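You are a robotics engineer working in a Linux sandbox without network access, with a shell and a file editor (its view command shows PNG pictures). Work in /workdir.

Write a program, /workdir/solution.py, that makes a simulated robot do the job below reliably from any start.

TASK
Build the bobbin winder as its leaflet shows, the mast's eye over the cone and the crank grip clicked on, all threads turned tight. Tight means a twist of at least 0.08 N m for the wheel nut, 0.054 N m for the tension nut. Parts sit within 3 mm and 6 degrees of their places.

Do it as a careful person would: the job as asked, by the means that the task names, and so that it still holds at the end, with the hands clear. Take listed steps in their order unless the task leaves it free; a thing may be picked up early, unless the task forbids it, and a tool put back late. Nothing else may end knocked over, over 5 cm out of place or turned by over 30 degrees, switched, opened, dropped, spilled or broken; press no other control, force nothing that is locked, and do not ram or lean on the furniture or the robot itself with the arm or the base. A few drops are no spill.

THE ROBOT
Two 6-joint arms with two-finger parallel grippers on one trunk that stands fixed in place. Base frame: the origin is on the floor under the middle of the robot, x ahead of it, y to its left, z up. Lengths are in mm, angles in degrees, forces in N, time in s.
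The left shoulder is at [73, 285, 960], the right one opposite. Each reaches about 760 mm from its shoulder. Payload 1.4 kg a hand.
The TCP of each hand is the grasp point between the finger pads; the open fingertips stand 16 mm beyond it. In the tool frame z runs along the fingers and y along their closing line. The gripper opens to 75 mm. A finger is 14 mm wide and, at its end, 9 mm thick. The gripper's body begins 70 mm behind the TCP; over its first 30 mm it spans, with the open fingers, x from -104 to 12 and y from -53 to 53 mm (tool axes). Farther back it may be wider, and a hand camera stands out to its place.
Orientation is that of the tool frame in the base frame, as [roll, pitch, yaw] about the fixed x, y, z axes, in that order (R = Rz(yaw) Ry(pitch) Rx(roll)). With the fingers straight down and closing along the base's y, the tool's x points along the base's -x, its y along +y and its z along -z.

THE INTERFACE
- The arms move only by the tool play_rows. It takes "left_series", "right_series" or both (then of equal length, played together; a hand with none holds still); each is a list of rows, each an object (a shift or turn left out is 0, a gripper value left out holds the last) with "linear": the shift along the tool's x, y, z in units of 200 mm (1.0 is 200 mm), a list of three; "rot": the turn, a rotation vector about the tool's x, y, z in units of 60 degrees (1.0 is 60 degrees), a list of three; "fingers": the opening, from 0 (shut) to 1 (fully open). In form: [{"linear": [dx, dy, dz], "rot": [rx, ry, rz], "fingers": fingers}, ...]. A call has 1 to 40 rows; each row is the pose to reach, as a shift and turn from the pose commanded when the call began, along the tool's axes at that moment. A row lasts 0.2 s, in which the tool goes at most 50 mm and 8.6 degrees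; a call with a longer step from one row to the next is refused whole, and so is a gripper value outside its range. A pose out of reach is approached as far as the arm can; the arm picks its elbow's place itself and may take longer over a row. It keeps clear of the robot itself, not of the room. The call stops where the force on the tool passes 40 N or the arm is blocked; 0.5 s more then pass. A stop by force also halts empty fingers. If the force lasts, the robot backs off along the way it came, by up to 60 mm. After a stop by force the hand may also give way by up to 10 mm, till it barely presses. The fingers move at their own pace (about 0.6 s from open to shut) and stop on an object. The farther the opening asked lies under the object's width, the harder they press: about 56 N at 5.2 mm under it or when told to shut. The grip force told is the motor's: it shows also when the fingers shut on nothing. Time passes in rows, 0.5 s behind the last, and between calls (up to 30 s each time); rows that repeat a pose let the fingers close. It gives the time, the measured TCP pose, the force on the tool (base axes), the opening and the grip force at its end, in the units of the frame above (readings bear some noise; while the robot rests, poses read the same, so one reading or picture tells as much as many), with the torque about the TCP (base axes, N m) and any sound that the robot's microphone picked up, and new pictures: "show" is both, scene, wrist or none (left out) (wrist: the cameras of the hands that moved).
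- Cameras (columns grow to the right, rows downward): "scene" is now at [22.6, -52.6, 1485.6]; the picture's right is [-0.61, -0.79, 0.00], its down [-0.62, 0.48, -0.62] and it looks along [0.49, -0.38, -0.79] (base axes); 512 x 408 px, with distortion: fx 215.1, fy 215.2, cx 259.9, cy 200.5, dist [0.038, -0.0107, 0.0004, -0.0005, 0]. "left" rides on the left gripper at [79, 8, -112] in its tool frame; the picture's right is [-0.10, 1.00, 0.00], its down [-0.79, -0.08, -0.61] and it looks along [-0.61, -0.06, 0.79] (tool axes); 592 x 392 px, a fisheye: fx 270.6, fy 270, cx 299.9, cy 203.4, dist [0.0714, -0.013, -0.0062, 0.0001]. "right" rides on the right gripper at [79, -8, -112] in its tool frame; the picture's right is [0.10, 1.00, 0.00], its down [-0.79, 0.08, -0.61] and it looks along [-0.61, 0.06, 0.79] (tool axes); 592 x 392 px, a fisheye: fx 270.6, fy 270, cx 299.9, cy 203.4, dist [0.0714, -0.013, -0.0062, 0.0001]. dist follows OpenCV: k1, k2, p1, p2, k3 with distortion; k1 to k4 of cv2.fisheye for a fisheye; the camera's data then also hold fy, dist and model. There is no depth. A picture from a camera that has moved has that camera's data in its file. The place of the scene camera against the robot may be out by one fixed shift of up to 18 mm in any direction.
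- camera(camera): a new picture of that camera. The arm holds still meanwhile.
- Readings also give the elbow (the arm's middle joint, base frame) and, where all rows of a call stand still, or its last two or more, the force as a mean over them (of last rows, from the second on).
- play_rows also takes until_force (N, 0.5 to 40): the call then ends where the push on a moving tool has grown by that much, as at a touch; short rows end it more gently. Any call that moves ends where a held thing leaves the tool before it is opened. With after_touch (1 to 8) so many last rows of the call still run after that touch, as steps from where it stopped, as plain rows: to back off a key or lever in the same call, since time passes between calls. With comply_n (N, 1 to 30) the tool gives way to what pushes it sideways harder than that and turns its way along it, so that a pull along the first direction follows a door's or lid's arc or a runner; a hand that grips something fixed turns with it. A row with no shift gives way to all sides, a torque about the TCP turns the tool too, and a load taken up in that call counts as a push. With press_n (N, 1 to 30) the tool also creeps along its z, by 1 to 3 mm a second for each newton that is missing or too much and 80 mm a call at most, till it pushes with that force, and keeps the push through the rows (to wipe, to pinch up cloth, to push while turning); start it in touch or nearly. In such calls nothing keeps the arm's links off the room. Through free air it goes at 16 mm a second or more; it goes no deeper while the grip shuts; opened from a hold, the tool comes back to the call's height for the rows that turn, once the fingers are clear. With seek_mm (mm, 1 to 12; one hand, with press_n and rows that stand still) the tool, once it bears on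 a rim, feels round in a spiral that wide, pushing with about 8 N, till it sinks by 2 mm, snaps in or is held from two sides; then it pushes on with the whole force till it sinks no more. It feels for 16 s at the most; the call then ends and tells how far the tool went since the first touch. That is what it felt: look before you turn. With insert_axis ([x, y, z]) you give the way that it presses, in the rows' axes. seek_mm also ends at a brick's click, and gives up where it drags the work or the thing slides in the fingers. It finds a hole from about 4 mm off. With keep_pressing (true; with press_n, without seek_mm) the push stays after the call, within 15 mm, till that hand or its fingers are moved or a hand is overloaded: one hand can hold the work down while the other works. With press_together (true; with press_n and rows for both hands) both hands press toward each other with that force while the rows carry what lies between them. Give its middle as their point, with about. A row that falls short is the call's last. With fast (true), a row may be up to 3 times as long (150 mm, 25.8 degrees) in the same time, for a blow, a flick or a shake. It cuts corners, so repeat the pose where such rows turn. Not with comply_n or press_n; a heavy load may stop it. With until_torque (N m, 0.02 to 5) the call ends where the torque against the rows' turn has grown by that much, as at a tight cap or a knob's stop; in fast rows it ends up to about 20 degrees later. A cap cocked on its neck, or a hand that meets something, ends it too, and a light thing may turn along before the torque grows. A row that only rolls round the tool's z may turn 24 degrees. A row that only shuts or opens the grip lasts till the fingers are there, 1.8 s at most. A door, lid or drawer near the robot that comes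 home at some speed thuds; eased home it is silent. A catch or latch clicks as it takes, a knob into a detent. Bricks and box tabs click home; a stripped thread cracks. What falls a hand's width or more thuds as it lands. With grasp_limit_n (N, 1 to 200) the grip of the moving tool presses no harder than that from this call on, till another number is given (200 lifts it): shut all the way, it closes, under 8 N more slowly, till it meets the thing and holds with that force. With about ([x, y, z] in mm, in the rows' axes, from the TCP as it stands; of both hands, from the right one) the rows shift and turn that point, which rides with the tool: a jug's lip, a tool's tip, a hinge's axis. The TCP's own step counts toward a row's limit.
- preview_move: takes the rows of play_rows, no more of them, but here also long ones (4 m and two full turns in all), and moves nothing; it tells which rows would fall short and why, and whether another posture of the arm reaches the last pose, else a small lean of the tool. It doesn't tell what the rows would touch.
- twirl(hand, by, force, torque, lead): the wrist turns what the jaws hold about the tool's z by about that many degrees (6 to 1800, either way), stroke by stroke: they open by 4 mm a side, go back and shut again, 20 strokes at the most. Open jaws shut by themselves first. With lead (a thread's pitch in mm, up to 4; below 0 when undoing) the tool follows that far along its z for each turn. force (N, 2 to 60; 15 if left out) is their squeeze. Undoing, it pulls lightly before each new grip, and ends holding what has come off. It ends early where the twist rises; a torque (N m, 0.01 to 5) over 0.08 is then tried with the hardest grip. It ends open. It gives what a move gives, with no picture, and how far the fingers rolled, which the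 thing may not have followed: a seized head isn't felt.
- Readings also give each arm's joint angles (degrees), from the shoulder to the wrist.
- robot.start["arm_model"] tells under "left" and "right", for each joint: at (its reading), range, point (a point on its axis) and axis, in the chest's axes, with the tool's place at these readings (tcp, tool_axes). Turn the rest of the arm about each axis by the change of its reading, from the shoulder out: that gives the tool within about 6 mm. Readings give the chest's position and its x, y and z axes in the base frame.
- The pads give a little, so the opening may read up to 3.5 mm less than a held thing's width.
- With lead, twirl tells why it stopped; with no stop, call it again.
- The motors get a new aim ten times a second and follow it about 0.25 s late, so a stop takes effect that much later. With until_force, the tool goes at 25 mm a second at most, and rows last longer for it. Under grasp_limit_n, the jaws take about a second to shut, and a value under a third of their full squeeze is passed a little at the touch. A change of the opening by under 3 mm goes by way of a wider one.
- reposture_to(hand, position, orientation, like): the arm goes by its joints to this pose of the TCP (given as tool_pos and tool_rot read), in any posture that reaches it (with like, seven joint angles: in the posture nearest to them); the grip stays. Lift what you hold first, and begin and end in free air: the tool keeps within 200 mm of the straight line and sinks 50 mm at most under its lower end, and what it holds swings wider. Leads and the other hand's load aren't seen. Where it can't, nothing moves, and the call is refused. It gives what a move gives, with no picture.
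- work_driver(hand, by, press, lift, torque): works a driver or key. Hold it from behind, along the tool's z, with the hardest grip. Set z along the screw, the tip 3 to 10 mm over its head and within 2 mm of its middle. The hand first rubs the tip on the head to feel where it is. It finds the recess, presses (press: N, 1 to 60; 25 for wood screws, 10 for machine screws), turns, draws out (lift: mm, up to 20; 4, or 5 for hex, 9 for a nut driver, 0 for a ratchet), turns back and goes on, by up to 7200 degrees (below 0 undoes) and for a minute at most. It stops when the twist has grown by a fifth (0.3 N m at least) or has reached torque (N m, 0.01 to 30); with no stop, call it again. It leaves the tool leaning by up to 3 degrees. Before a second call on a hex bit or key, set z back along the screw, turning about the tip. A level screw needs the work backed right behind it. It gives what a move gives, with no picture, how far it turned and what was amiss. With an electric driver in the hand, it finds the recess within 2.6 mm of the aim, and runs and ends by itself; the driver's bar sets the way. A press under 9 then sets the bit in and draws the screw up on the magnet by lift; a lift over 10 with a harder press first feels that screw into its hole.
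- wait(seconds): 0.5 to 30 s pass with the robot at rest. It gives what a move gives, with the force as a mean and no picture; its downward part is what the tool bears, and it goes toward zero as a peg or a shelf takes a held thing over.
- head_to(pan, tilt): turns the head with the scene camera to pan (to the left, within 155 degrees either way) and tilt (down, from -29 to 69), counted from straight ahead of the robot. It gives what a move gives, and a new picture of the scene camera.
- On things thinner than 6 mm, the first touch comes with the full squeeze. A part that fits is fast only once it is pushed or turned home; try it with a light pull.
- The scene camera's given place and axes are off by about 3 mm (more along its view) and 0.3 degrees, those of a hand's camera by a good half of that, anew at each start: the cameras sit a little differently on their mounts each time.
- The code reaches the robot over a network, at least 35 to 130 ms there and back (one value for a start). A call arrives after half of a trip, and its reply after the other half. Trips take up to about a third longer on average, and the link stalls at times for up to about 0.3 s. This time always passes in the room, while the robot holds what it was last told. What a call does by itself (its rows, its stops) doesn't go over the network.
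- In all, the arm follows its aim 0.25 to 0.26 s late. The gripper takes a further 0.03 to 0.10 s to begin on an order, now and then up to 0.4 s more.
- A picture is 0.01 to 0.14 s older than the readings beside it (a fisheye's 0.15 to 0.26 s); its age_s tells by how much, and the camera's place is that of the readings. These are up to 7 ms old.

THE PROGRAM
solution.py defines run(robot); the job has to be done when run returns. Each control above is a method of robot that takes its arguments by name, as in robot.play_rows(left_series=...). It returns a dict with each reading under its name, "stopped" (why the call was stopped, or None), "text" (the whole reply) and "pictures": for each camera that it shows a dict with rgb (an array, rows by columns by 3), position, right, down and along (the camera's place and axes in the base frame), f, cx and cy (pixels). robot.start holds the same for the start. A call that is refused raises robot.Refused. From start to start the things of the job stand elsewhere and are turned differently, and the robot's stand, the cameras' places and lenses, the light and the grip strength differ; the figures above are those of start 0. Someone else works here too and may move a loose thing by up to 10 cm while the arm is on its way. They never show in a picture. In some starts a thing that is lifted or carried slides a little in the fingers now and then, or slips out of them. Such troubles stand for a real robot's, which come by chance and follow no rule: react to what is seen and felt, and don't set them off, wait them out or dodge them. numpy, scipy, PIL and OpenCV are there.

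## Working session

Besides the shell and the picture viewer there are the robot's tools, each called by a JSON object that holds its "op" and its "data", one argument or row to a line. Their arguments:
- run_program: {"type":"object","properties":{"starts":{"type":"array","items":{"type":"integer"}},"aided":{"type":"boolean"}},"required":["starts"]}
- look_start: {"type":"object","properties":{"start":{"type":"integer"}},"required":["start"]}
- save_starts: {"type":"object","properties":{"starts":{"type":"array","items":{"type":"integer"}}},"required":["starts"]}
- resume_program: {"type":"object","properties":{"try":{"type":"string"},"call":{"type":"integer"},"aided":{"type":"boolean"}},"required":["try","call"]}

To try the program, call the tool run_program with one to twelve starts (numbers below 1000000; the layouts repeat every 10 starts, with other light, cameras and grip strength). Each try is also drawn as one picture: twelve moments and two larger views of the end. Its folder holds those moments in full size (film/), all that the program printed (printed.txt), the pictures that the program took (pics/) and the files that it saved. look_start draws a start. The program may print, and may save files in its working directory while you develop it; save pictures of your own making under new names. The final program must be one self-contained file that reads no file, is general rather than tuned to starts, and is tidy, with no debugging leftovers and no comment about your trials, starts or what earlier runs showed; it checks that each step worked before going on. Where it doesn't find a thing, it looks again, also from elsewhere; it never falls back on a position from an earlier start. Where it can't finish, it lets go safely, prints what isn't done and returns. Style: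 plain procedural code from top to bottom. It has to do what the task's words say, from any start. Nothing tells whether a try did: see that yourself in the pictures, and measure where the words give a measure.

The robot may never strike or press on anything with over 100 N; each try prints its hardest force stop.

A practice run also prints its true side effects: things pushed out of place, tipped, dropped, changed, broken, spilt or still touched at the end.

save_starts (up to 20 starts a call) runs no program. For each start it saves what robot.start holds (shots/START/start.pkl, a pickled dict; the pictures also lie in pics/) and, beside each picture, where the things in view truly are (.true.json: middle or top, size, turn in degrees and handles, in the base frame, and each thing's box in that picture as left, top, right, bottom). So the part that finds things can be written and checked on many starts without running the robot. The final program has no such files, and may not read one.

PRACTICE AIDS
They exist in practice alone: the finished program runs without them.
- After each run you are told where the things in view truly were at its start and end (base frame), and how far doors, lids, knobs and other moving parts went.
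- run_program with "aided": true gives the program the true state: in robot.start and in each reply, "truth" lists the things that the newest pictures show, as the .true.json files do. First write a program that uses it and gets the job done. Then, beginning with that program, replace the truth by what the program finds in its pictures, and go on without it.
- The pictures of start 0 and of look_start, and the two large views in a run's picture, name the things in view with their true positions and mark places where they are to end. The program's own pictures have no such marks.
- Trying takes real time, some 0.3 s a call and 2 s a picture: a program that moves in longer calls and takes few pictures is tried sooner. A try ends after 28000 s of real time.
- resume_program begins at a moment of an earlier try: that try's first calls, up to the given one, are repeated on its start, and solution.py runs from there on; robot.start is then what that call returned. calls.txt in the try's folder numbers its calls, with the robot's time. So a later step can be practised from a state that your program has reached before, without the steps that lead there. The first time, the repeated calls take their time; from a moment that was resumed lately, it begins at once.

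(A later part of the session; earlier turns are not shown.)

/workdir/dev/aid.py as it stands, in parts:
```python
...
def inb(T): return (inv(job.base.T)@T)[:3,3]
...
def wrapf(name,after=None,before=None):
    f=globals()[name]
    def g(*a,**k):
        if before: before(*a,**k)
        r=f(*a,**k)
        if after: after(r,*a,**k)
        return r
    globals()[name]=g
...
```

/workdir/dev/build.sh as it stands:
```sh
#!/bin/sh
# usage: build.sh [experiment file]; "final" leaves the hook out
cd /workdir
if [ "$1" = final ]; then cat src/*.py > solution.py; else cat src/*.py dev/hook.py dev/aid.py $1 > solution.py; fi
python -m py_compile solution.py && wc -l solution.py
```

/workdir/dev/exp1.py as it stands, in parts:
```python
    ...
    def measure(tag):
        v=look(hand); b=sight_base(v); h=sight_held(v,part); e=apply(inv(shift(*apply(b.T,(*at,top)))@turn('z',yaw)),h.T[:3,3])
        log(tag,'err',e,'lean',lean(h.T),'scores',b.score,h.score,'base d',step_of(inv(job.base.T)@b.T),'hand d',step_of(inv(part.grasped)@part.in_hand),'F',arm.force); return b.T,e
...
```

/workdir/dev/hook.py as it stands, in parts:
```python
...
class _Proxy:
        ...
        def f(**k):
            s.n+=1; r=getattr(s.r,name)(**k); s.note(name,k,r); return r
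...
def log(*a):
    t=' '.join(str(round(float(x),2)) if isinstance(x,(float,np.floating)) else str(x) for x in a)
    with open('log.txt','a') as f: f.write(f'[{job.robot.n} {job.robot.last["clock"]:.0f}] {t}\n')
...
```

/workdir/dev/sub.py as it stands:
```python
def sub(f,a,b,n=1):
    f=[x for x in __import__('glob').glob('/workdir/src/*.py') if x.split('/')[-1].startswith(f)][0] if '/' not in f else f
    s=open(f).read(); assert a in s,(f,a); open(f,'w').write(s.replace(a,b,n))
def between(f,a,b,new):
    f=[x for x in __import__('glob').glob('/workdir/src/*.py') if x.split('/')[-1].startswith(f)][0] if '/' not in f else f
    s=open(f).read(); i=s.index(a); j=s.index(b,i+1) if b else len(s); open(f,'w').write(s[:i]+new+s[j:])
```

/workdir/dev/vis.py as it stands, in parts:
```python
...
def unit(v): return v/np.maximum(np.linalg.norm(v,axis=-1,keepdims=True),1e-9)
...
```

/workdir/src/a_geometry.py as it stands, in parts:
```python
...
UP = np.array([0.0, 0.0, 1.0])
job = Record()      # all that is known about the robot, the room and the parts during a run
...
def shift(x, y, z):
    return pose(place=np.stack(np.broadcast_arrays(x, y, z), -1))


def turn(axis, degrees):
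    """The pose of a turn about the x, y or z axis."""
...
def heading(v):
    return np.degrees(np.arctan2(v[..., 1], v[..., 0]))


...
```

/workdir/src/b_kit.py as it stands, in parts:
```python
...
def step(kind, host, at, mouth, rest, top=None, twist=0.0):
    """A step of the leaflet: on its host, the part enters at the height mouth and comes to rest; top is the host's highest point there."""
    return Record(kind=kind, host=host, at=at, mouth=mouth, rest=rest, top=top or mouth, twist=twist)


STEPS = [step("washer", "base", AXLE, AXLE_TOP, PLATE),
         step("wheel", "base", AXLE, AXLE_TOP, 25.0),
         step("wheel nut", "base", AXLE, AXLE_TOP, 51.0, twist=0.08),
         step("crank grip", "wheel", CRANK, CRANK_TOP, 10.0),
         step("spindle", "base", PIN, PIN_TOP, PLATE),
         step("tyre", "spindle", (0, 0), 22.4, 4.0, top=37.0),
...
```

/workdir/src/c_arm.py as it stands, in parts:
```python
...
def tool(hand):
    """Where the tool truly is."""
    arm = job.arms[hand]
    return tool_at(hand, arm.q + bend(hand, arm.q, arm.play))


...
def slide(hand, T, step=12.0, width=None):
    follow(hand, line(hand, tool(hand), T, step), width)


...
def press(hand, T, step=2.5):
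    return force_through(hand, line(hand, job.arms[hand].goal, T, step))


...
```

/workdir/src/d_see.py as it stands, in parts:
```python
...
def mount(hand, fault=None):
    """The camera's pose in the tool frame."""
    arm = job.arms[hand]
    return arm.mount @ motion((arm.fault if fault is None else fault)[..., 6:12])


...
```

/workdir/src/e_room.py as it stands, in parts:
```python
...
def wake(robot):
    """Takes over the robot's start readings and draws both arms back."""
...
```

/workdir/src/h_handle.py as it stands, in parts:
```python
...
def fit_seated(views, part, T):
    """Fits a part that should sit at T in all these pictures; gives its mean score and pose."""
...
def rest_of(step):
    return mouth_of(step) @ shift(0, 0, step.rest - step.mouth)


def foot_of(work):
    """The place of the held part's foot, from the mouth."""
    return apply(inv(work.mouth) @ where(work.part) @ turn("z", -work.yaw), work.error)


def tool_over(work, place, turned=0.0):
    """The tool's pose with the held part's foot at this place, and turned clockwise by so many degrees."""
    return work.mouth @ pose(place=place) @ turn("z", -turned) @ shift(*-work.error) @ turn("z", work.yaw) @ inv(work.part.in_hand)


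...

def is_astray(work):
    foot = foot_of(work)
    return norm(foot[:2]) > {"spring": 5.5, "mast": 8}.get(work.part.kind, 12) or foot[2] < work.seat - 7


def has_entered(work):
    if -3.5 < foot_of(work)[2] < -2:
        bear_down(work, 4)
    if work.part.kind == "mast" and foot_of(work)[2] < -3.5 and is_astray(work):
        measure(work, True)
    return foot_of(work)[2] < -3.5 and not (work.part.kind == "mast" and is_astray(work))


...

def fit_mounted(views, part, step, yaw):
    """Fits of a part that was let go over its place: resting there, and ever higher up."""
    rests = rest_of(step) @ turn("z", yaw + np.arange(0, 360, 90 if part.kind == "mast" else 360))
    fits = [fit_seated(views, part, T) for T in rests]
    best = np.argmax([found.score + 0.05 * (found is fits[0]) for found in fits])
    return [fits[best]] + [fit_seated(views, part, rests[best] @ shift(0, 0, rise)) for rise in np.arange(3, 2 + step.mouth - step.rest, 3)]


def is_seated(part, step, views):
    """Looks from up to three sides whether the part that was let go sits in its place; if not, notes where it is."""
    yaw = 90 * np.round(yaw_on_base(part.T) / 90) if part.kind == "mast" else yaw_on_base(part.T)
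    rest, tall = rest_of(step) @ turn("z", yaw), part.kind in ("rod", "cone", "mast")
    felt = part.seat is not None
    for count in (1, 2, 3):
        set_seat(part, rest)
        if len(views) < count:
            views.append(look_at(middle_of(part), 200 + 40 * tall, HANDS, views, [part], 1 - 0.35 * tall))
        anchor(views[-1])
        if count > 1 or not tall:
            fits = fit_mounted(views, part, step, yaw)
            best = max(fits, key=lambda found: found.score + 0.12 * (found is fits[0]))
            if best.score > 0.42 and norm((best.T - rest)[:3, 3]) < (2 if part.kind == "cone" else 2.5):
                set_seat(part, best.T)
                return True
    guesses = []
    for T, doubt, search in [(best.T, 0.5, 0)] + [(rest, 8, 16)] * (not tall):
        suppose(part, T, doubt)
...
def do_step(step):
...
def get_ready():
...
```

```bash
cd /workdir; cat > /tmp/e.py <<'E'
exec(open('dev/sub.py').read())
between('h','def is_astray(work):','def has_entered(work):','''def is_astray(work):
    foot = foot_of(work)
    if work.part.kind == "spring" and max(norm(foot[:2]), norm((foot - work.error)[:2])) > 5.5:
        return True
    return norm(foot[:2]) > (8 if work.part.kind == "mast" else 12) or foot[2] < work.seat - 7


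''')
between('h','def fit_mounted(views, part, step, yaw):','def is_seated(part, step, views):','''def fit_mounted(views, part, step, yaw):
    """Fits of a part that was let go over its place: resting there, ever higher up and, for the spring, standing beside its post."""
    rests = rest_of(step) @ turn("z", yaw + np.arange(0, 360, 90 if part.kind == "mast" else 360))
    fits = [fit_seated(views, part, T) for T in rests]
    best = np.argmax([found.score + 0.05 * (found is fits[0]) for found in fits])
    amiss = [shift(0, 0, rise) for rise in np.arange(3, 2 + step.mouth - step.rest, 3)]
    if part.kind == "spring":
        amiss += list(turn("z", np.arange(0, 360, 20)) @ shift(8.8, 0, 0))
    return [fits[best]] + [fit_seated(views, part, rests[best] @ move) for move in amiss]


''')
sub('h','''    felt = part.seat is not None
''','''    felt, slim = part.seat is not None, tall or part.kind == "spring"       # one picture doesn't tell a slim part's distance
''')
sub('h','HANDS, views, [part], 1 - 0.35 * tall))','HANDS, views, [part], 1 - 0.35 * slim))')
sub('h','        if count > 1 or not tall:','        if count > 1 or not slim:')
E
python /tmp/e.py
cat > dev/x_spring.py <<'E'
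_sm=search_mouth
def search_mouth(work):
    if work.part.kind!='spring' or getattr(job,'spoiled',False): return _sm(work)
    job.spoiled=True; T=inv(work.mouth)@tool(work.hand); ray=unit((foot_of(work)-(T@mount(work.hand))[:3,3])*(1,1,0)); at=9.3*ray
    slide(work.hand,tool_over(work,at+6*UP),5); measure(work,True)
    for z in (-3,-10,work.seat+2,work.seat-1): press(work.hand,tool_over(work,at+z*UP),3)
    measure(work,True); log('SPOILED',at.round(1),is_astray(work)); return True
def _fm(fits,views,part,step,yaw):
    if part.kind=='spring':
        b=max(fits[-18:],key=lambda f:f.score); per=lambda T:[round(fit_seated([v],part,T).score,2) for v in views]
        log('  FITS',len(views),'on',fits[0].score,per(fits[0].T),'beside',b.score,per(b.T),(inb(b.T)-inb(rest_of(step))).round(1),'up',max(f.score for f in fits[1:-18]),'dirs',[(round(heading((v.T-b.T)[:3,3])),round(np.degrees(np.arcsin(unit((v.T-b.T)[:3,3])[2])))) for v in views])
wrapf('fit_mounted',_fm)
def main(robot):
    open('/workdir/dev/build.sh').read()
    wake(robot); get_ready()
    for st in STEPS[7:9]: do_step(st)
    _fo=fit_on
    def limited(part,step):
        if job.attempt>3: raise SystemError('enough')
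        return _fo(part,step)
    globals()['fit_on']=limited
    do_step(STEPS[9])
E
dev/build.sh dev/x_spring.py; nproc
```

```text
2893 solution.py
2
```

{"op": "run_program", "data": {
  "starts": [259,250,253,257],
  "aided": true
}}

```text
start 259: the program ran to its end; ended at 286 s after 191 calls; force stops 0; side effects: none; picture: runs/044_start259/film.png
truly, at the start (base frame, mm): winder base middle [563.0, 168.0, 772.0], turned 135.0 degrees; thrust washer middle [337.0, 119.0, 755.0], turned -36.0 degrees; drive wheel middle [642.0, -179.0, 753.0], turned -144.0 degrees; winder spindle middle [519.0, 50.0, 758.0], turned -122.0 degrees; rubber tyre middle [389.0, 216.0, 744.0], turned -160.0 degrees; plastic bobbin middle [544.0, -93.0, 746.0], turned -173.0 degrees; tension disc middle [385.0, 84.0, 755.0], turned -36.0 degrees; tension disc middle [434.0, 48.0, 755.0], turned -36.0 degrees; tension spring middle [612.0, -29.0, 748.0], turned -113.0 degrees; cone rod middle [663.0, 25.0, 789.0], turned -50.0 degrees; cone seat middle [487.0, -10.0, 754.0], turned 117.0 degrees; winding cone middle [489.0, -120.0, 788.0], turned 81.0 degrees; thread mast middle [734.0, -23.0, 765.0], turned 39.0 degrees; wheel nut middle [424.0, 150.0, 745.0], turned -14.0 degrees; crank grip middle [274.0, 219.0, 757.0], turned -55.0 degrees; tension nut middle [325.0, 12.0, 745.0], turned -144.0 degrees
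truly, at the end (base frame, mm): winder base middle [563.0, 168.0, 772.0], turned 135.0 degrees; thrust washer middle [337.0, 119.0, 755.0], turned -36.0 degrees; drive wheel middle [642.0, -179.0, 753.0], turned -144.0 degrees; winder spindle middle [519.0, 50.0, 758.0], turned -122.0 degrees; rubber tyre middle [389.0, 216.0, 744.0], turned -160.0 degrees; plastic bobbin middle [544.0, -93.0, 746.0], turned -173.0 degrees; tension disc middle [598.0, 168.0, 780.0], turned -24.0 degrees; tension disc middle [599.0, 168.0, 775.0], turned -15.0 degrees; tension spring middle [599.0, 168.0, 790.0], turned -89.0 degrees; cone rod middle [663.0, 25.0, 789.0], turned -50.0 degrees; cone seat middle [487.0, -10.0, 754.0], turned 117.0 degrees; winding cone middle [489.0, -120.0, 788.0], turned 81.0 degrees; thread mast middle [734.0, -23.0, 765.0], turned 39.0 degrees; wheel nut middle [424.0, 150.0, 745.0], turned -14.0 degrees; crank grip middle [274.0, 219.0, 757.0], turned -55.0 degrees; tension nut middle [325.0, 12.0, 745.0], turned -144.0 degrees

start 250: the program ran to its end; ended at 334 s after 206 calls; force stops 0; side effects: none; picture: runs/044_start250/film.png
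truly, at the start (base frame, mm): winder base middle [572.0, -241.0, 772.0], turned -82.0 degrees; thrust washer middle [402.0, -104.0, 755.0], turned -80.0 degrees; drive wheel middle [468.0, -608.0, 753.0], turned 116.0 degrees; winder spindle middle [496.0, -476.0, 758.0], turned 66.0 degrees; rubber tyre middle [407.0, -299.0, 744.0], turned -126.0 degrees; plastic bobbin middle [342.0, -234.0, 746.0], turned -16.0 degrees; tension disc middle [412.0, -163.0, 755.0], turned -80.0 degrees; tension disc middle [422.0, -222.0, 755.0], turned -80.0 degrees; tension spring middle [383.0, -387.0, 748.0], turned 47.0 degrees; cone rod middle [589.0, -444.0, 788.0], turned -81.0 degrees; cone seat middle [356.0, -513.0, 754.0], turned 75.0 degrees; winding cone middle [280.0, -401.0, 788.0], turned 39.0 degrees; thread mast middle [524.0, -548.0, 748.0], turned 77.0 degrees; wheel nut middle [424.0, -436.0, 745.0], turned 25.0 degrees; crank grip middle [459.0, -349.0, 757.0], turned 119.0 degrees; tension nut middle [296.0, -256.0, 745.0], turned -93.0 degrees
truly, at the end (base frame, mm): winder base middle [572.0, -241.0, 772.0], turned -82.0 degrees; thrust washer middle [402.0, -104.0, 755.0], turned -80.0 degrees; drive wheel middle [468.0, -608.0, 753.0], turned 116.0 degrees; winder spindle middle [496.0, -476.0, 758.0], turned 66.0 degrees; rubber tyre middle [407.0, -299.0, 744.0], turned -126.0 degrees; plastic bobbin middle [342.0, -234.0, 746.0], turned -16.0 degrees; tension disc middle [543.0, -219.0, 780.0], turned -92.0 degrees; tension disc middle [543.0, -219.0, 775.0], turned -81.0 degrees; tension spring middle [544.0, -219.0, 790.0], turned 91.0 degrees; cone rod middle [589.0, -444.0, 788.0], turned -81.0 degrees; cone seat middle [356.0, -513.0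, 754.0], turned 75.0 degrees; winding cone middle [280.0, -401.0, 788.0], turned 39.0 degrees; thread mast middle [524.0, -548.0, 748.0], turned 77.0 degrees; wheel nut middle [424.0, -436.0, 745.0], turned 25.0 degrees; crank grip middle [459.0, -349.0, 757.0], turned 119.0 degrees; tension nut middle [296.0, -256.0, 745.0], turned -93.0 degrees

start 253: the program ran to its end; ended at 290 s after 167 calls; force stops 0; side effects: none; picture: runs/044_start253/film.png
truly, at the start (base frame, mm): winder base middle [487.0, -197.0, 772.0], turned -90.0 degrees; thrust washer middle [340.0, -14.0, 755.0], turned -81.0 degrees; drive wheel middle [343.0, -314.0, 753.0], turned -98.0 degrees; winder spindle middle [208.0, -16.0, 758.0], turned 98.0 degrees; rubber tyre middle [215.0, -149.0, 744.0], turned 131.0 degrees; plastic bobbin middle [262.0, -315.0, 746.0], turned 50.0 degrees; tension disc middle [349.0, -73.0, 755.0], turned -81.0 degrees; tension disc middle [358.0, -133.0, 755.0], turned -81.0 degrees; tension spring middle [247.0, -240.0, 748.0], turned 157.0 degrees; cone rod middle [490.0, -403.0, 788.0], turned -89.0 degrees; cone seat middle [313.0, -211.0, 754.0], turned 174.0 degrees; winding cone middle [288.0, -473.0, 788.0], turned 137.0 degrees; thread mast middle [428.0, -465.0, 748.0], turned -136.0 degrees; wheel nut middle [352.0, 73.0, 745.0], turned -74.0 degrees; crank grip middle [474.0, -4.0, 757.0], turned 34.0 degrees; tension nut middle [213.0, -345.0, 745.0], turned 145.0 degrees
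truly, at the end (base frame, mm): winder base middle [487.0, -197.0, 772.0], turned -90.0 degrees; thrust washer middle [340.0, -14.0, 755.0], turned -81.0 degrees; drive wheel middle [343.0, -314.0, 753.0], turned -98.0 degrees; winder spindle middle [208.0, -16.0, 758.0], turned 98.0 degrees; rubber tyre middle [215.0, -149.0, 744.0], turned 131.0 degrees; plastic bobbin middle [262.0, -315.0, 746.0], turned 50.0 degrees; tension disc middle [461.0, -172.0, 780.0], turned -141.0 degrees; tension disc middle [462.0, -172.0, 775.0], turned -91.0 degrees; tension spring middle [468.0, -179.0, 790.0], turned 128.0 degrees; cone seat middle [313.0, -211.0, 754.0], turned 174.0 degrees; winding cone middle [288.0, -473.0, 788.0], turned 137.0 degrees; thread mast middle [428.0, -465.0, 748.0], turned -136.0 degrees; wheel nut middle [352.0, 73.0, 745.0], turned -74.0 degrees; crank grip middle [474.0, -4.0, 757.0], turned 34.0 degrees; tension nut middle [213.0, -345.0, 745.0], turned 145.0 degrees; disc board middle [349.0, -73.0, 746.0], turned -81.0 degrees

start 257: the program ran to its end; ended at 309 s after 192 calls; force stops 0; side effects: none; picture: runs/044_start257/film.png
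truly, at the start (base frame, mm): winder base middle [522.0, -210.0, 772.0], turned 72.0 degrees; thrust washer middle [390.0, -170.0, 755.0], turned -90.0 degrees; drive wheel middle [421.0, -620.0, 753.0], turned -175.0 degrees; winder spindle middle [270.0, -196.0, 758.0], turned 98.0 degrees; rubber tyre middle [356.0, -527.0, 744.0], turned -84.0 degrees; plastic bobbin middle [364.0, -92.0, 746.0], turned 90.0 degrees; tension disc middle [390.0, -230.0, 755.0], turned -90.0 degrees; tension disc middle [390.0, -290.0, 755.0], turned -90.0 degrees; tension spring middle [507.0, -611.0, 748.0], turned 75.0 degrees; cone rod middle [577.0, -500.0, 788.0], turned -94.0 degrees; cone seat middle [365.0, -367.0, 754.0], turned -65.0 degrees; winding cone middle [504.0, -404.0, 788.0], turned -48.0 degrees; thread mast middle [366.0, -508.0, 748.0], turned -156.0 degrees; wheel nut middle [318.0, -102.0, 745.0], turned -124.0 degrees; crank grip middle [329.0, -197.0, 757.0], turned 177.0 degrees; tension nut middle [440.0, -412.0, 745.0], turned 163.0 degrees
truly, at the end (base frame, mm): winder base middle [522.0, -210.0, 772.0], turned 72.0 degrees; thrust washer middle [390.0, -170.0, 755.0], turned -90.0 degrees; drive wheel middle [421.0, -620.0, 753.0], turned -175.0 degrees; winder spindle middle [270.0, -196.0, 758.0], turned 98.0 degrees; rubber tyre middle [356.0, -527.0, 744.0], turned -84.0 degrees; plastic bobbin middle [364.0, -92.0, 746.0], turned 90.0 degrees; tension disc middle [538.0, -241.0, 775.0], turned -88.0 degrees; tension disc middle [538.0, -241.0, 780.0], turned -78.0 degrees; tension spring middle [538.0, -240.0, 790.0], turned 156.0 degrees; cone rod middle [577.0, -500.0, 788.0], turned -94.0 degrees; cone seat middle [365.0, -367.0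, 754.0], turned -65.0 degrees; winding cone middle [504.0, -404.0, 788.0], turned -48.0 degrees; thread mast middle [366.0, -508.0, 748.0], turned -156.0 degrees; wheel nut middle [318.0, -102.0, 745.0], turned -124.0 degrees; crank grip middle [329.0, -197.0, 757.0], turned 177.0 degrees; tension nut middle [440.0, -412.0, 745.0], turned 163.0 degrees
```

```bash
cd /workdir; cp out/solution_041.py solution.py; for r in $(ls -d runs/*_start25[0379] | tail -4); do echo == $r; sed -n '/STEP spring 0/,$p' $r/log.txt | grep -E "STEP|PRINT|END|SPOILED|FITS|seated| pick |withdraw|lowered|FIND" | grep -v " see " | cut -c1-230; done
```

```text
== runs/044_start250
[137 230] STEP spring 0
[140 234]  pick spring right tilt 15 at [-2.  1. 21.]
[159 260] SPOILED [-1.6  9.2 -0. ] True
[166 268]   FITS 2 on 0.45 [np.float64(0.59), np.float64(0.51)] beside 0.6 [np.float64(0.48), np.float64(0.7)] [-1.7  8.9 -0. ] up 0.44 dirs [(-163, 53), (147, 34)]
[169 276]   FITS 3 on 0.47 [np.float64(0.47), np.float64(0.51), np.float64(0.54)] beside 0.62 [np.float64(0.49), np.float64(0.7), np.float64(0.68)] [-1.7  8.6 -0. ] up 0.47 dirs [(-163, 53), (147, 34), (-112, 34)]
[169 276]  seated False 3 seen [-1.8  8.6 -0. ] true [-2.7  7.7 -0.   0. ]
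[172 281] STEP spring 1
[172 281]  pick spring right tilt 30 at [-4. -0. 21.]
[181 293]   lowered False
[181 293]   withdraw
[199 324]   lowered True
[206 334]   FITS 2 on 0.6 [np.float64(0.59), np.float64(0.65)] beside 0.53 [np.float64(0.44), np.float64(0.59)] [-6.7 -5.8 -0.3] up 0.55 dirs [(-155, 41), (145, 47)]
[206 334]  seated True 2 seen [-0.3  0.2  0.1] true [-0.7  0.3 -0.   0. ]
[206 334] END cpu 45.79
== runs/044_start253
[134 240] STEP spring 0
[137 245]  pick spring right tilt -15 at [ 2. -1. 21.]
[155 268] SPOILED [ 6.2  6.9 -0. ] True
[162 278]   FITS 2 on 0.39 [np.float64(0.41), np.float64(0.38)] beside 0.5 [np.float64(0.52), np.float64(0.54)] [6.9 5.8 0. ] up 0.41 dirs [(140, 81), (-164, 45)]
[167 290]   FITS 3 on 0.42 [np.float64(0.41), np.float64(0.38), np.float64(0.54)] beside 0.53 [np.float64(0.56), np.float64(0.54), np.float64(0.61)] [6.7 5.9 0. ] up 0.42 dirs [(140, 81), (-164, 45), (129, 35)]
[167 290]  seated True 3 seen [-0.2  0.2  0.3] true [ 7.  6. -0.  0.]
[167 290] END cpu 33.68
== runs/044_start257
[124 207] STEP spring 0
[127 214]  pick spring right tilt 30 at [-1.  4. 21.]
[147 243] SPOILED [ 4.9 -7.9 -0. ] True
[154 252]   FITS 2 on 0.38 [np.float64(0.49), np.float64(0.32)] beside 0.59 [np.float64(0.61), np.float64(0.59)] [ 5.2 -6.8 -0.2] up 0.47 dirs [(-164, 41), (148, 33)]
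[157 259]   FITS 3 on 0.36 [np.float64(0.49), np.float64(0.31), np.float64(0.39)] beside 0.55 [np.float64(0.59), np.float64(0.59), np.float64(0.62)] [ 5.3 -7.  -0.2] up 0.45 dirs [(-164, 41), (148, 33), (-112, 43)]
[157 259]  seated False 3 seen [ 5.2 -7.  -0.2] true [ 4.8 -6.8  0.   0. ]
[160 265] STEP spring 1
[160 265]  pick spring right tilt 30 at [-4.  0. 21.]
[169 277]   lowered False
[169 277]   withdraw
[185 300]   lowered True
[192 309]   FITS 2 on 0.53 [np.float64(0.5), np.float64(0.55)] beside 0.43 [np.float64(0.37), np.float64(0.51)] [ 2.8  8.3 -0. ] up 0.4 dirs [(-151, 40), (145, 46)]
[192 309]  seated True 2 seen [-0.2  0.  -0.3] true [ 1.4  0.5 -0.   0. ]
[192 309] END cpu 33.74
== runs/044_start259
[125 198] STEP spring 0
[128 203]  pick spring left tilt 40 at [-2.  6. 21.]
[146 224] SPOILED [-7.9 -4.9 -0. ] True
[153 232]   FITS 2 on 0.41 [np.float64(0.56), np.float64(0.33)] beside 0.64 [np.float64(0.64), np.float64(0.67)] [-7.7 -4.4 -0.4] up 0.41 dirs [(168, 31), (122, 43)]
[156 238]   FITS 3 on 0.38 [np.float64(0.58), np.float64(0.32), np.float64(0.3)] beside 0.6 [np.float64(0.64), np.float64(0.66), np.float64(0.54)] [-7.8 -4.3 -0.4] up 0.36 dirs [(168, 31), (122, 43), (-154, 44)]
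[156 238]  seated False 3 seen [-7.8 -4.3 -0.4] true [-8.2 -4.   0.   0. ]
[159 244] STEP spring 1
[159 244]  pick spring left tilt 30 at [-4.  0. 21.]
[168 255]   lowered False
[168 255]   withdraw
[184 278]   lowered True
[191 286]   FITS 2 on 0.45 [np.float64(0.45), np.float64(0.44)] beside 0.43 [np.float64(0.33), np.float64(0.51)] [ 3.1  8.4 -0.2] up 0.42 dirs [(156, 40), (-152, 47)]
[191 286]  seated True 2 seen [ 0.3 -0.2  0. ] true [-0.5 -0.5 -0.   0. ]
[191 286] END cpu 32.99
```

```bash
cd /workdir; ls; ls out dev src; grep -n "0.12" src/h_handle.py; cmp solution.py out/solution_041.py && echo same
```

```text
__pycache__
dev
out
pics
runs
shots
solution.py
src
start0
dev:
__pycache__
aid.py
aims.py
base0.py
bias.py
build.sh
cal1.py
cal2.py
cal3.py
cal4.py
calls.py
chain.py
closeups.py
common.py
conefit.py
conefit2.py
conefit3.py
cones.py
conetest.py
conetest2.py
conetest3.py
crop.py
crops.py
data.py
dimbase.py
dimfit.py
dims.py
dims2.py
dims3.py
dims4.py
drops.py
exp1.py
exp10.py
exp11.py
exp2.py
exp3.py
exp4.py
exp5.py
exp6.py
exp7.py
exp8.py
exp9.py
findtest.py
fing.py
fing2.py
fing3.py
fits.py
fric.py
fric2.py
fric3.py
heldmast.py
hist.py
hook.py
joints.py
jplot.py
kin.py
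l2.sh
l5.py
lag.py
landerr.py
layouts.py
leaf.py
lg.sh
lib0.py
maps.py
mastins.py
mastpicks.py
mastroll.py
masts.py
mastset.py
masttest.py
mastyaw.py
mock.py
mont.py
moves.py
old_handle.py
parts0.py
picks.py
pickset.py
picktest.py
picktest2.py
picktest3.py
picktest4.py
pics.py
plantest.py
put.py
qs.py
reach.py
resid.py
resid2.py
rodtest.py
rodtest2.py
room0.py
seattest.py
seattest2.py
show5.py
show5b.py
showfit.py
showparts.py
showtag.py
sides.py
slips.py
slips2.py
sub.py
t1.py
t10.py
t11.py
t12.py
t13.py
t14.py
t15.py
t16.py
t17.py
t18.py
t19.py
t20.py
t21.py
t22.py
t23.py
t24.py
t25.py
t26.py
t27.py
t28.py
t29.py
t30.py
t31.py
t32.py
t33.py
t34.py
t35.py
t6.py
t7.py
t8.py
t9.py
t92.py
topview.py
tr.py
twist_test.py
vis.py
w.py
x_59.py
x_bite.py
x_drag.py
x_drop.py
x_mast.py
x_spring.py
zoom.py

out:
a.png
b.png
b1.png
cal1.pkl
cal3.pkl
f1.txt
f2.txt
fric.pkl
insp_028_start90.pkl
insp_028_start93.pkl
insp_028_start96.pkl
insp_028_start99.pkl
lay0.png
lay1.png
lay2.png
maps.png
masts.pkl
picks
resid.pkl
side.png
solution_041.py
src_015
src_018
src_023
src_024
src_025
src_027
src_028
src_028pre
src_029
src_031
src_033
src_035
src_036pre
src_037pre
src_038pre
src_039pre
src_041
state30.pkl
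state35.pkl
t17.pkl
top.png
truths.pkl

src:
a_geometry.py
b_kit.py
c_arm.py
d_see.py
e_room.py
f_find.py
g_plan.py
h_handle.py
699:            best = max(fits, key=lambda found: found.score + 0.12 * (found is fits[0]))
same
```

```bash
cd /workdir; diff -r out/src_041 src; cat dev/build.sh; cat dev/sub.py
```

```text
diff -r out/src_041/h_handle.py src/h_handle.py
487c487,489
<     return norm(foot[:2]) > {"spring": 5.5, "mast": 8}.get(work.part.kind, 12) or foot[2] < work.seat - 7
---
>     if work.part.kind == "spring" and max(norm(foot[:2]), norm((foot - work.error)[:2])) > 5.5:
>         return True
>     return norm(foot[:2]) > (8 if work.part.kind == "mast" else 12) or foot[2] < work.seat - 7
675c677
<     """Fits of a part that was let go over its place: resting there, and ever higher up."""
---
>     """Fits of a part that was let go over its place: resting there, ever higher up and, for the spring, standing beside its post."""
679c681,684
<     return [fits[best]] + [fit_seated(views, part, rests[best] @ shift(0, 0, rise)) for rise in np.arange(3, 2 + step.mouth - step.rest, 3)]
---
>     amiss = [shift(0, 0, rise) for rise in np.arange(3, 2 + step.mouth - step.rest, 3)]
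>     if part.kind == "spring":
>         amiss += list(turn("z", np.arange(0, 360, 20)) @ shift(8.8, 0, 0))
>     return [fits[best]] + [fit_seated(views, part, rests[best] @ move) for move in amiss]
686c691
<     felt = part.seat is not None
---
>     felt, slim = part.seat is not None, tall or part.kind == "spring"       # one picture doesn't tell a slim part's distance
690c695
<             views.append(look_at(middle_of(part), 200 + 40 * tall, HANDS, views, [part], 1 - 0.35 * tall))
---
>             views.append(look_at(middle_of(part), 200 + 40 * tall, HANDS, views, [part], 1 - 0.35 * slim))
692c697
<         if count > 1 or not tall:
---
>         if count > 1 or not slim:
#!/bin/sh
# usage: build.sh [experiment file]; "final" leaves the hook out
cd /workdir
if [ "$1" = final ]; then cat src/*.py > solution.py; else cat src/*.py dev/hook.py dev/aid.py $1 > solution.py; fi
python -m py_compile solution.py && wc -l solution.py
def sub(f,a,b,n=1):
    f=[x for x in __import__('glob').glob('/workdir/src/*.py') if x.split('/')[-1].startswith(f)][0] if '/' not in f else f
    s=open(f).read(); assert a in s,(f,a); open(f,'w').write(s.replace(a,b,n))
def between(f,a,b,new):
    f=[x for x in __import__('glob').glob('/workdir/src/*.py') if x.split('/')[-1].startswith(f)][0] if '/' not in f else f
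    s=open(f).read(); i=s.index(a); j=s.index(b,i+1) if b else len(s); open(f,'w').write(s[:i]+new+s[j:])
```

```bash
cd /workdir; sed -n 478,492p src/h_handle.py; sed -n 660,725p src/h_handle.py
```

```text
        press(work.hand, tool_over(work, (*foot[:2], height), turned_by(work)), 3)
        if foot_of(work)[2] < height - 11:
            set_seat(work.part, inv(work.offset) @ where(work.part))
            raise Trouble(f"the {work.part.kind} is stuck")
    work.part.seat = None


def is_astray(work):
    foot = foot_of(work)
    if work.part.kind == "spring" and max(norm(foot[:2]), norm((foot - work.error)[:2])) > 5.5:
        return True
    return norm(foot[:2]) > (8 if work.part.kind == "mast" else 12) or foot[2] < work.seat - 7


def has_entered(work):
    if work.part.seat is not None:
        foot = measure(work, True)
        if step.kind == "cone":     # pictures from other sides have told its distance better
            ray = unit((inv(work.mouth) @ tool(work.hand) @ mount(work.hand))[:3, 3] * (1, 1, 0))
            work.error = 0.8 * ray * (ray @ ((inv(mouth_of(step)) @ job.base.T @ work.part.seat)[:3, 3] - foot))
        if holds_fast(work) if step.twist else goes_home(work):
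            return
        withdraw(work)
    travel(work.hand, tool_over(work, (step.top - step.mouth + work.clear) * UP))
    work.watched = step.kind == "mast" and watch(work)
    measure(work)
    if not (lower_cone if step.kind == "cone" else search_mouth)(work):
        withdraw(work)
        raise Trouble(f"the {step.kind} didn't go on")


def fit_mounted(views, part, step, yaw):
    """Fits of a part that was let go over its place: resting there, ever higher up and, for the spring, standing beside its post."""
    rests = rest_of(step) @ turn("z", yaw + np.arange(0, 360, 90 if part.kind == "mast" else 360))
    fits = [fit_seated(views, part, T) for T in rests]
    best = np.argmax([found.score + 0.05 * (found is fits[0]) for found in fits])
    amiss = [shift(0, 0, rise) for rise in np.arange(3, 2 + step.mouth - step.rest, 3)]
    if part.kind == "spring":
        amiss += list(turn("z", np.arange(0, 360, 20)) @ shift(8.8, 0, 0))
    return [fits[best]] + [fit_seated(views, part, rests[best] @ move) for move in amiss]


def is_seated(part, step, views):
    """Looks from up to three sides whether the part that was let go sits in its place; if not, notes where it is."""
    yaw = 90 * np.round(yaw_on_base(part.T) / 90) if part.kind == "mast" else yaw_on_base(part.T)
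    rest, tall = rest_of(step) @ turn("z", yaw), part.kind in ("rod", "cone", "mast")
    felt, slim = part.seat is not None, tall or part.kind == "spring"       # one picture doesn't tell a slim part's distance
    for count in (1, 2, 3):
        set_seat(part, rest)
        if len(views) < count:
            views.append(look_at(middle_of(part), 200 + 40 * tall, HANDS, views, [part], 1 - 0.35 * slim))
        anchor(views[-1])
        if count > 1 or not slim:
            fits = fit_mounted(views, part, step, yaw)
            best = max(fits, key=lambda found: found.score + 0.12 * (found is fits[0]))
            if best.score > 0.42 and norm((best.T - rest)[:3, 3]) < (2 if part.kind == "cone" else 2.5):
                set_seat(part, best.T)
                return True
    guesses = []
    for T, doubt, search in [(best.T, 0.5, 0)] + [(rest, 8, 16)] * (not tall):
        suppose(part, T, doubt)
        guesses.append(judge(views, part, search))
    best = max(guesses, key=lambda guess: guess.rating)
    if best.rating > 0.52:
        set_seat(part, best.T)
        return norm((best.T - rest)[:3, 3]) < 2
    try:
        find_lost(part, rest)
    except Trouble:
        if tall or not felt:
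            raise
        print(f"The {part.kind} was felt to go home; it shows poorly there, and nowhere else.")
        set_seat(part, rest)
    return part.seat is not None


def eye_is_over_cone(mast):
    return abs(yaw_on_base(mast.T)) < 45


def is_at_mouth(part, step):
```

```bash
cd /workdir; python - <<'E'
exec(open('dev/sub.py').read())
sub('h','''            best = max(fits, key=lambda found: found.score + 0.12 * (found is fits[0]))
''','''            favour = 0.06 if part.kind == "spring" else 0.12
            best = max(fits, key=lambda found: found.score + favour * (found is fits[0]))
''')
E
dev/build.sh final; cp solution.py out/solution_045.py; rm -rf out/src_045; cp -r src out/src_045; diff out/solution_041.py solution.py; grep -nE "open\(|truth|pickle|imwrite" solution.py
```

```text
2730 solution.py
2407c2407,2409
<     return norm(foot[:2]) > {"spring": 5.5, "mast": 8}.get(work.part.kind, 12) or foot[2] < work.seat - 7
---
>     if work.part.kind == "spring" and max(norm(foot[:2]), norm((foot - work.error)[:2])) > 5.5:
>         return True
>     return norm(foot[:2]) > (8 if work.part.kind == "mast" else 12) or foot[2] < work.seat - 7
2595c2597
<     """Fits of a part that was let go over its place: resting there, and ever higher up."""
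---
>     """Fits of a part that was let go over its place: resting there, ever higher up and, for the spring, standing beside its post."""
2599c2601,2604
<     return [fits[best]] + [fit_seated(views, part, rests[best] @ shift(0, 0, rise)) for rise in np.arange(3, 2 + step.mouth - step.rest, 3)]
---
>     amiss = [shift(0, 0, rise) for rise in np.arange(3, 2 + step.mouth - step.rest, 3)]
>     if part.kind == "spring":
>         amiss += list(turn("z", np.arange(0, 360, 20)) @ shift(8.8, 0, 0))
>     return [fits[best]] + [fit_seated(views, part, rests[best] @ move) for move in amiss]
2606c2611
<     felt = part.seat is not None
---
>     felt, slim = part.seat is not None, tall or part.kind == "spring"       # one picture doesn't tell a slim part's distance
2610c2615
<             views.append(look_at(middle_of(part), 200 + 40 * tall, HANDS, views, [part], 1 - 0.35 * tall))
---
>             views.append(look_at(middle_of(part), 200 + 40 * tall, HANDS, views, [part], 1 - 0.35 * slim))
2612c2617
<         if count > 1 or not tall:
---
>         if count > 1 or not slim:
2614c2619,2620
<             best = max(fits, key=lambda found: found.score + 0.12 * (found is fits[0]))
---
>             favour = 0.06 if part.kind == "spring" else 0.12
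>             best = max(fits, key=lambda found: found.score + favour * (found is fits[0]))
```

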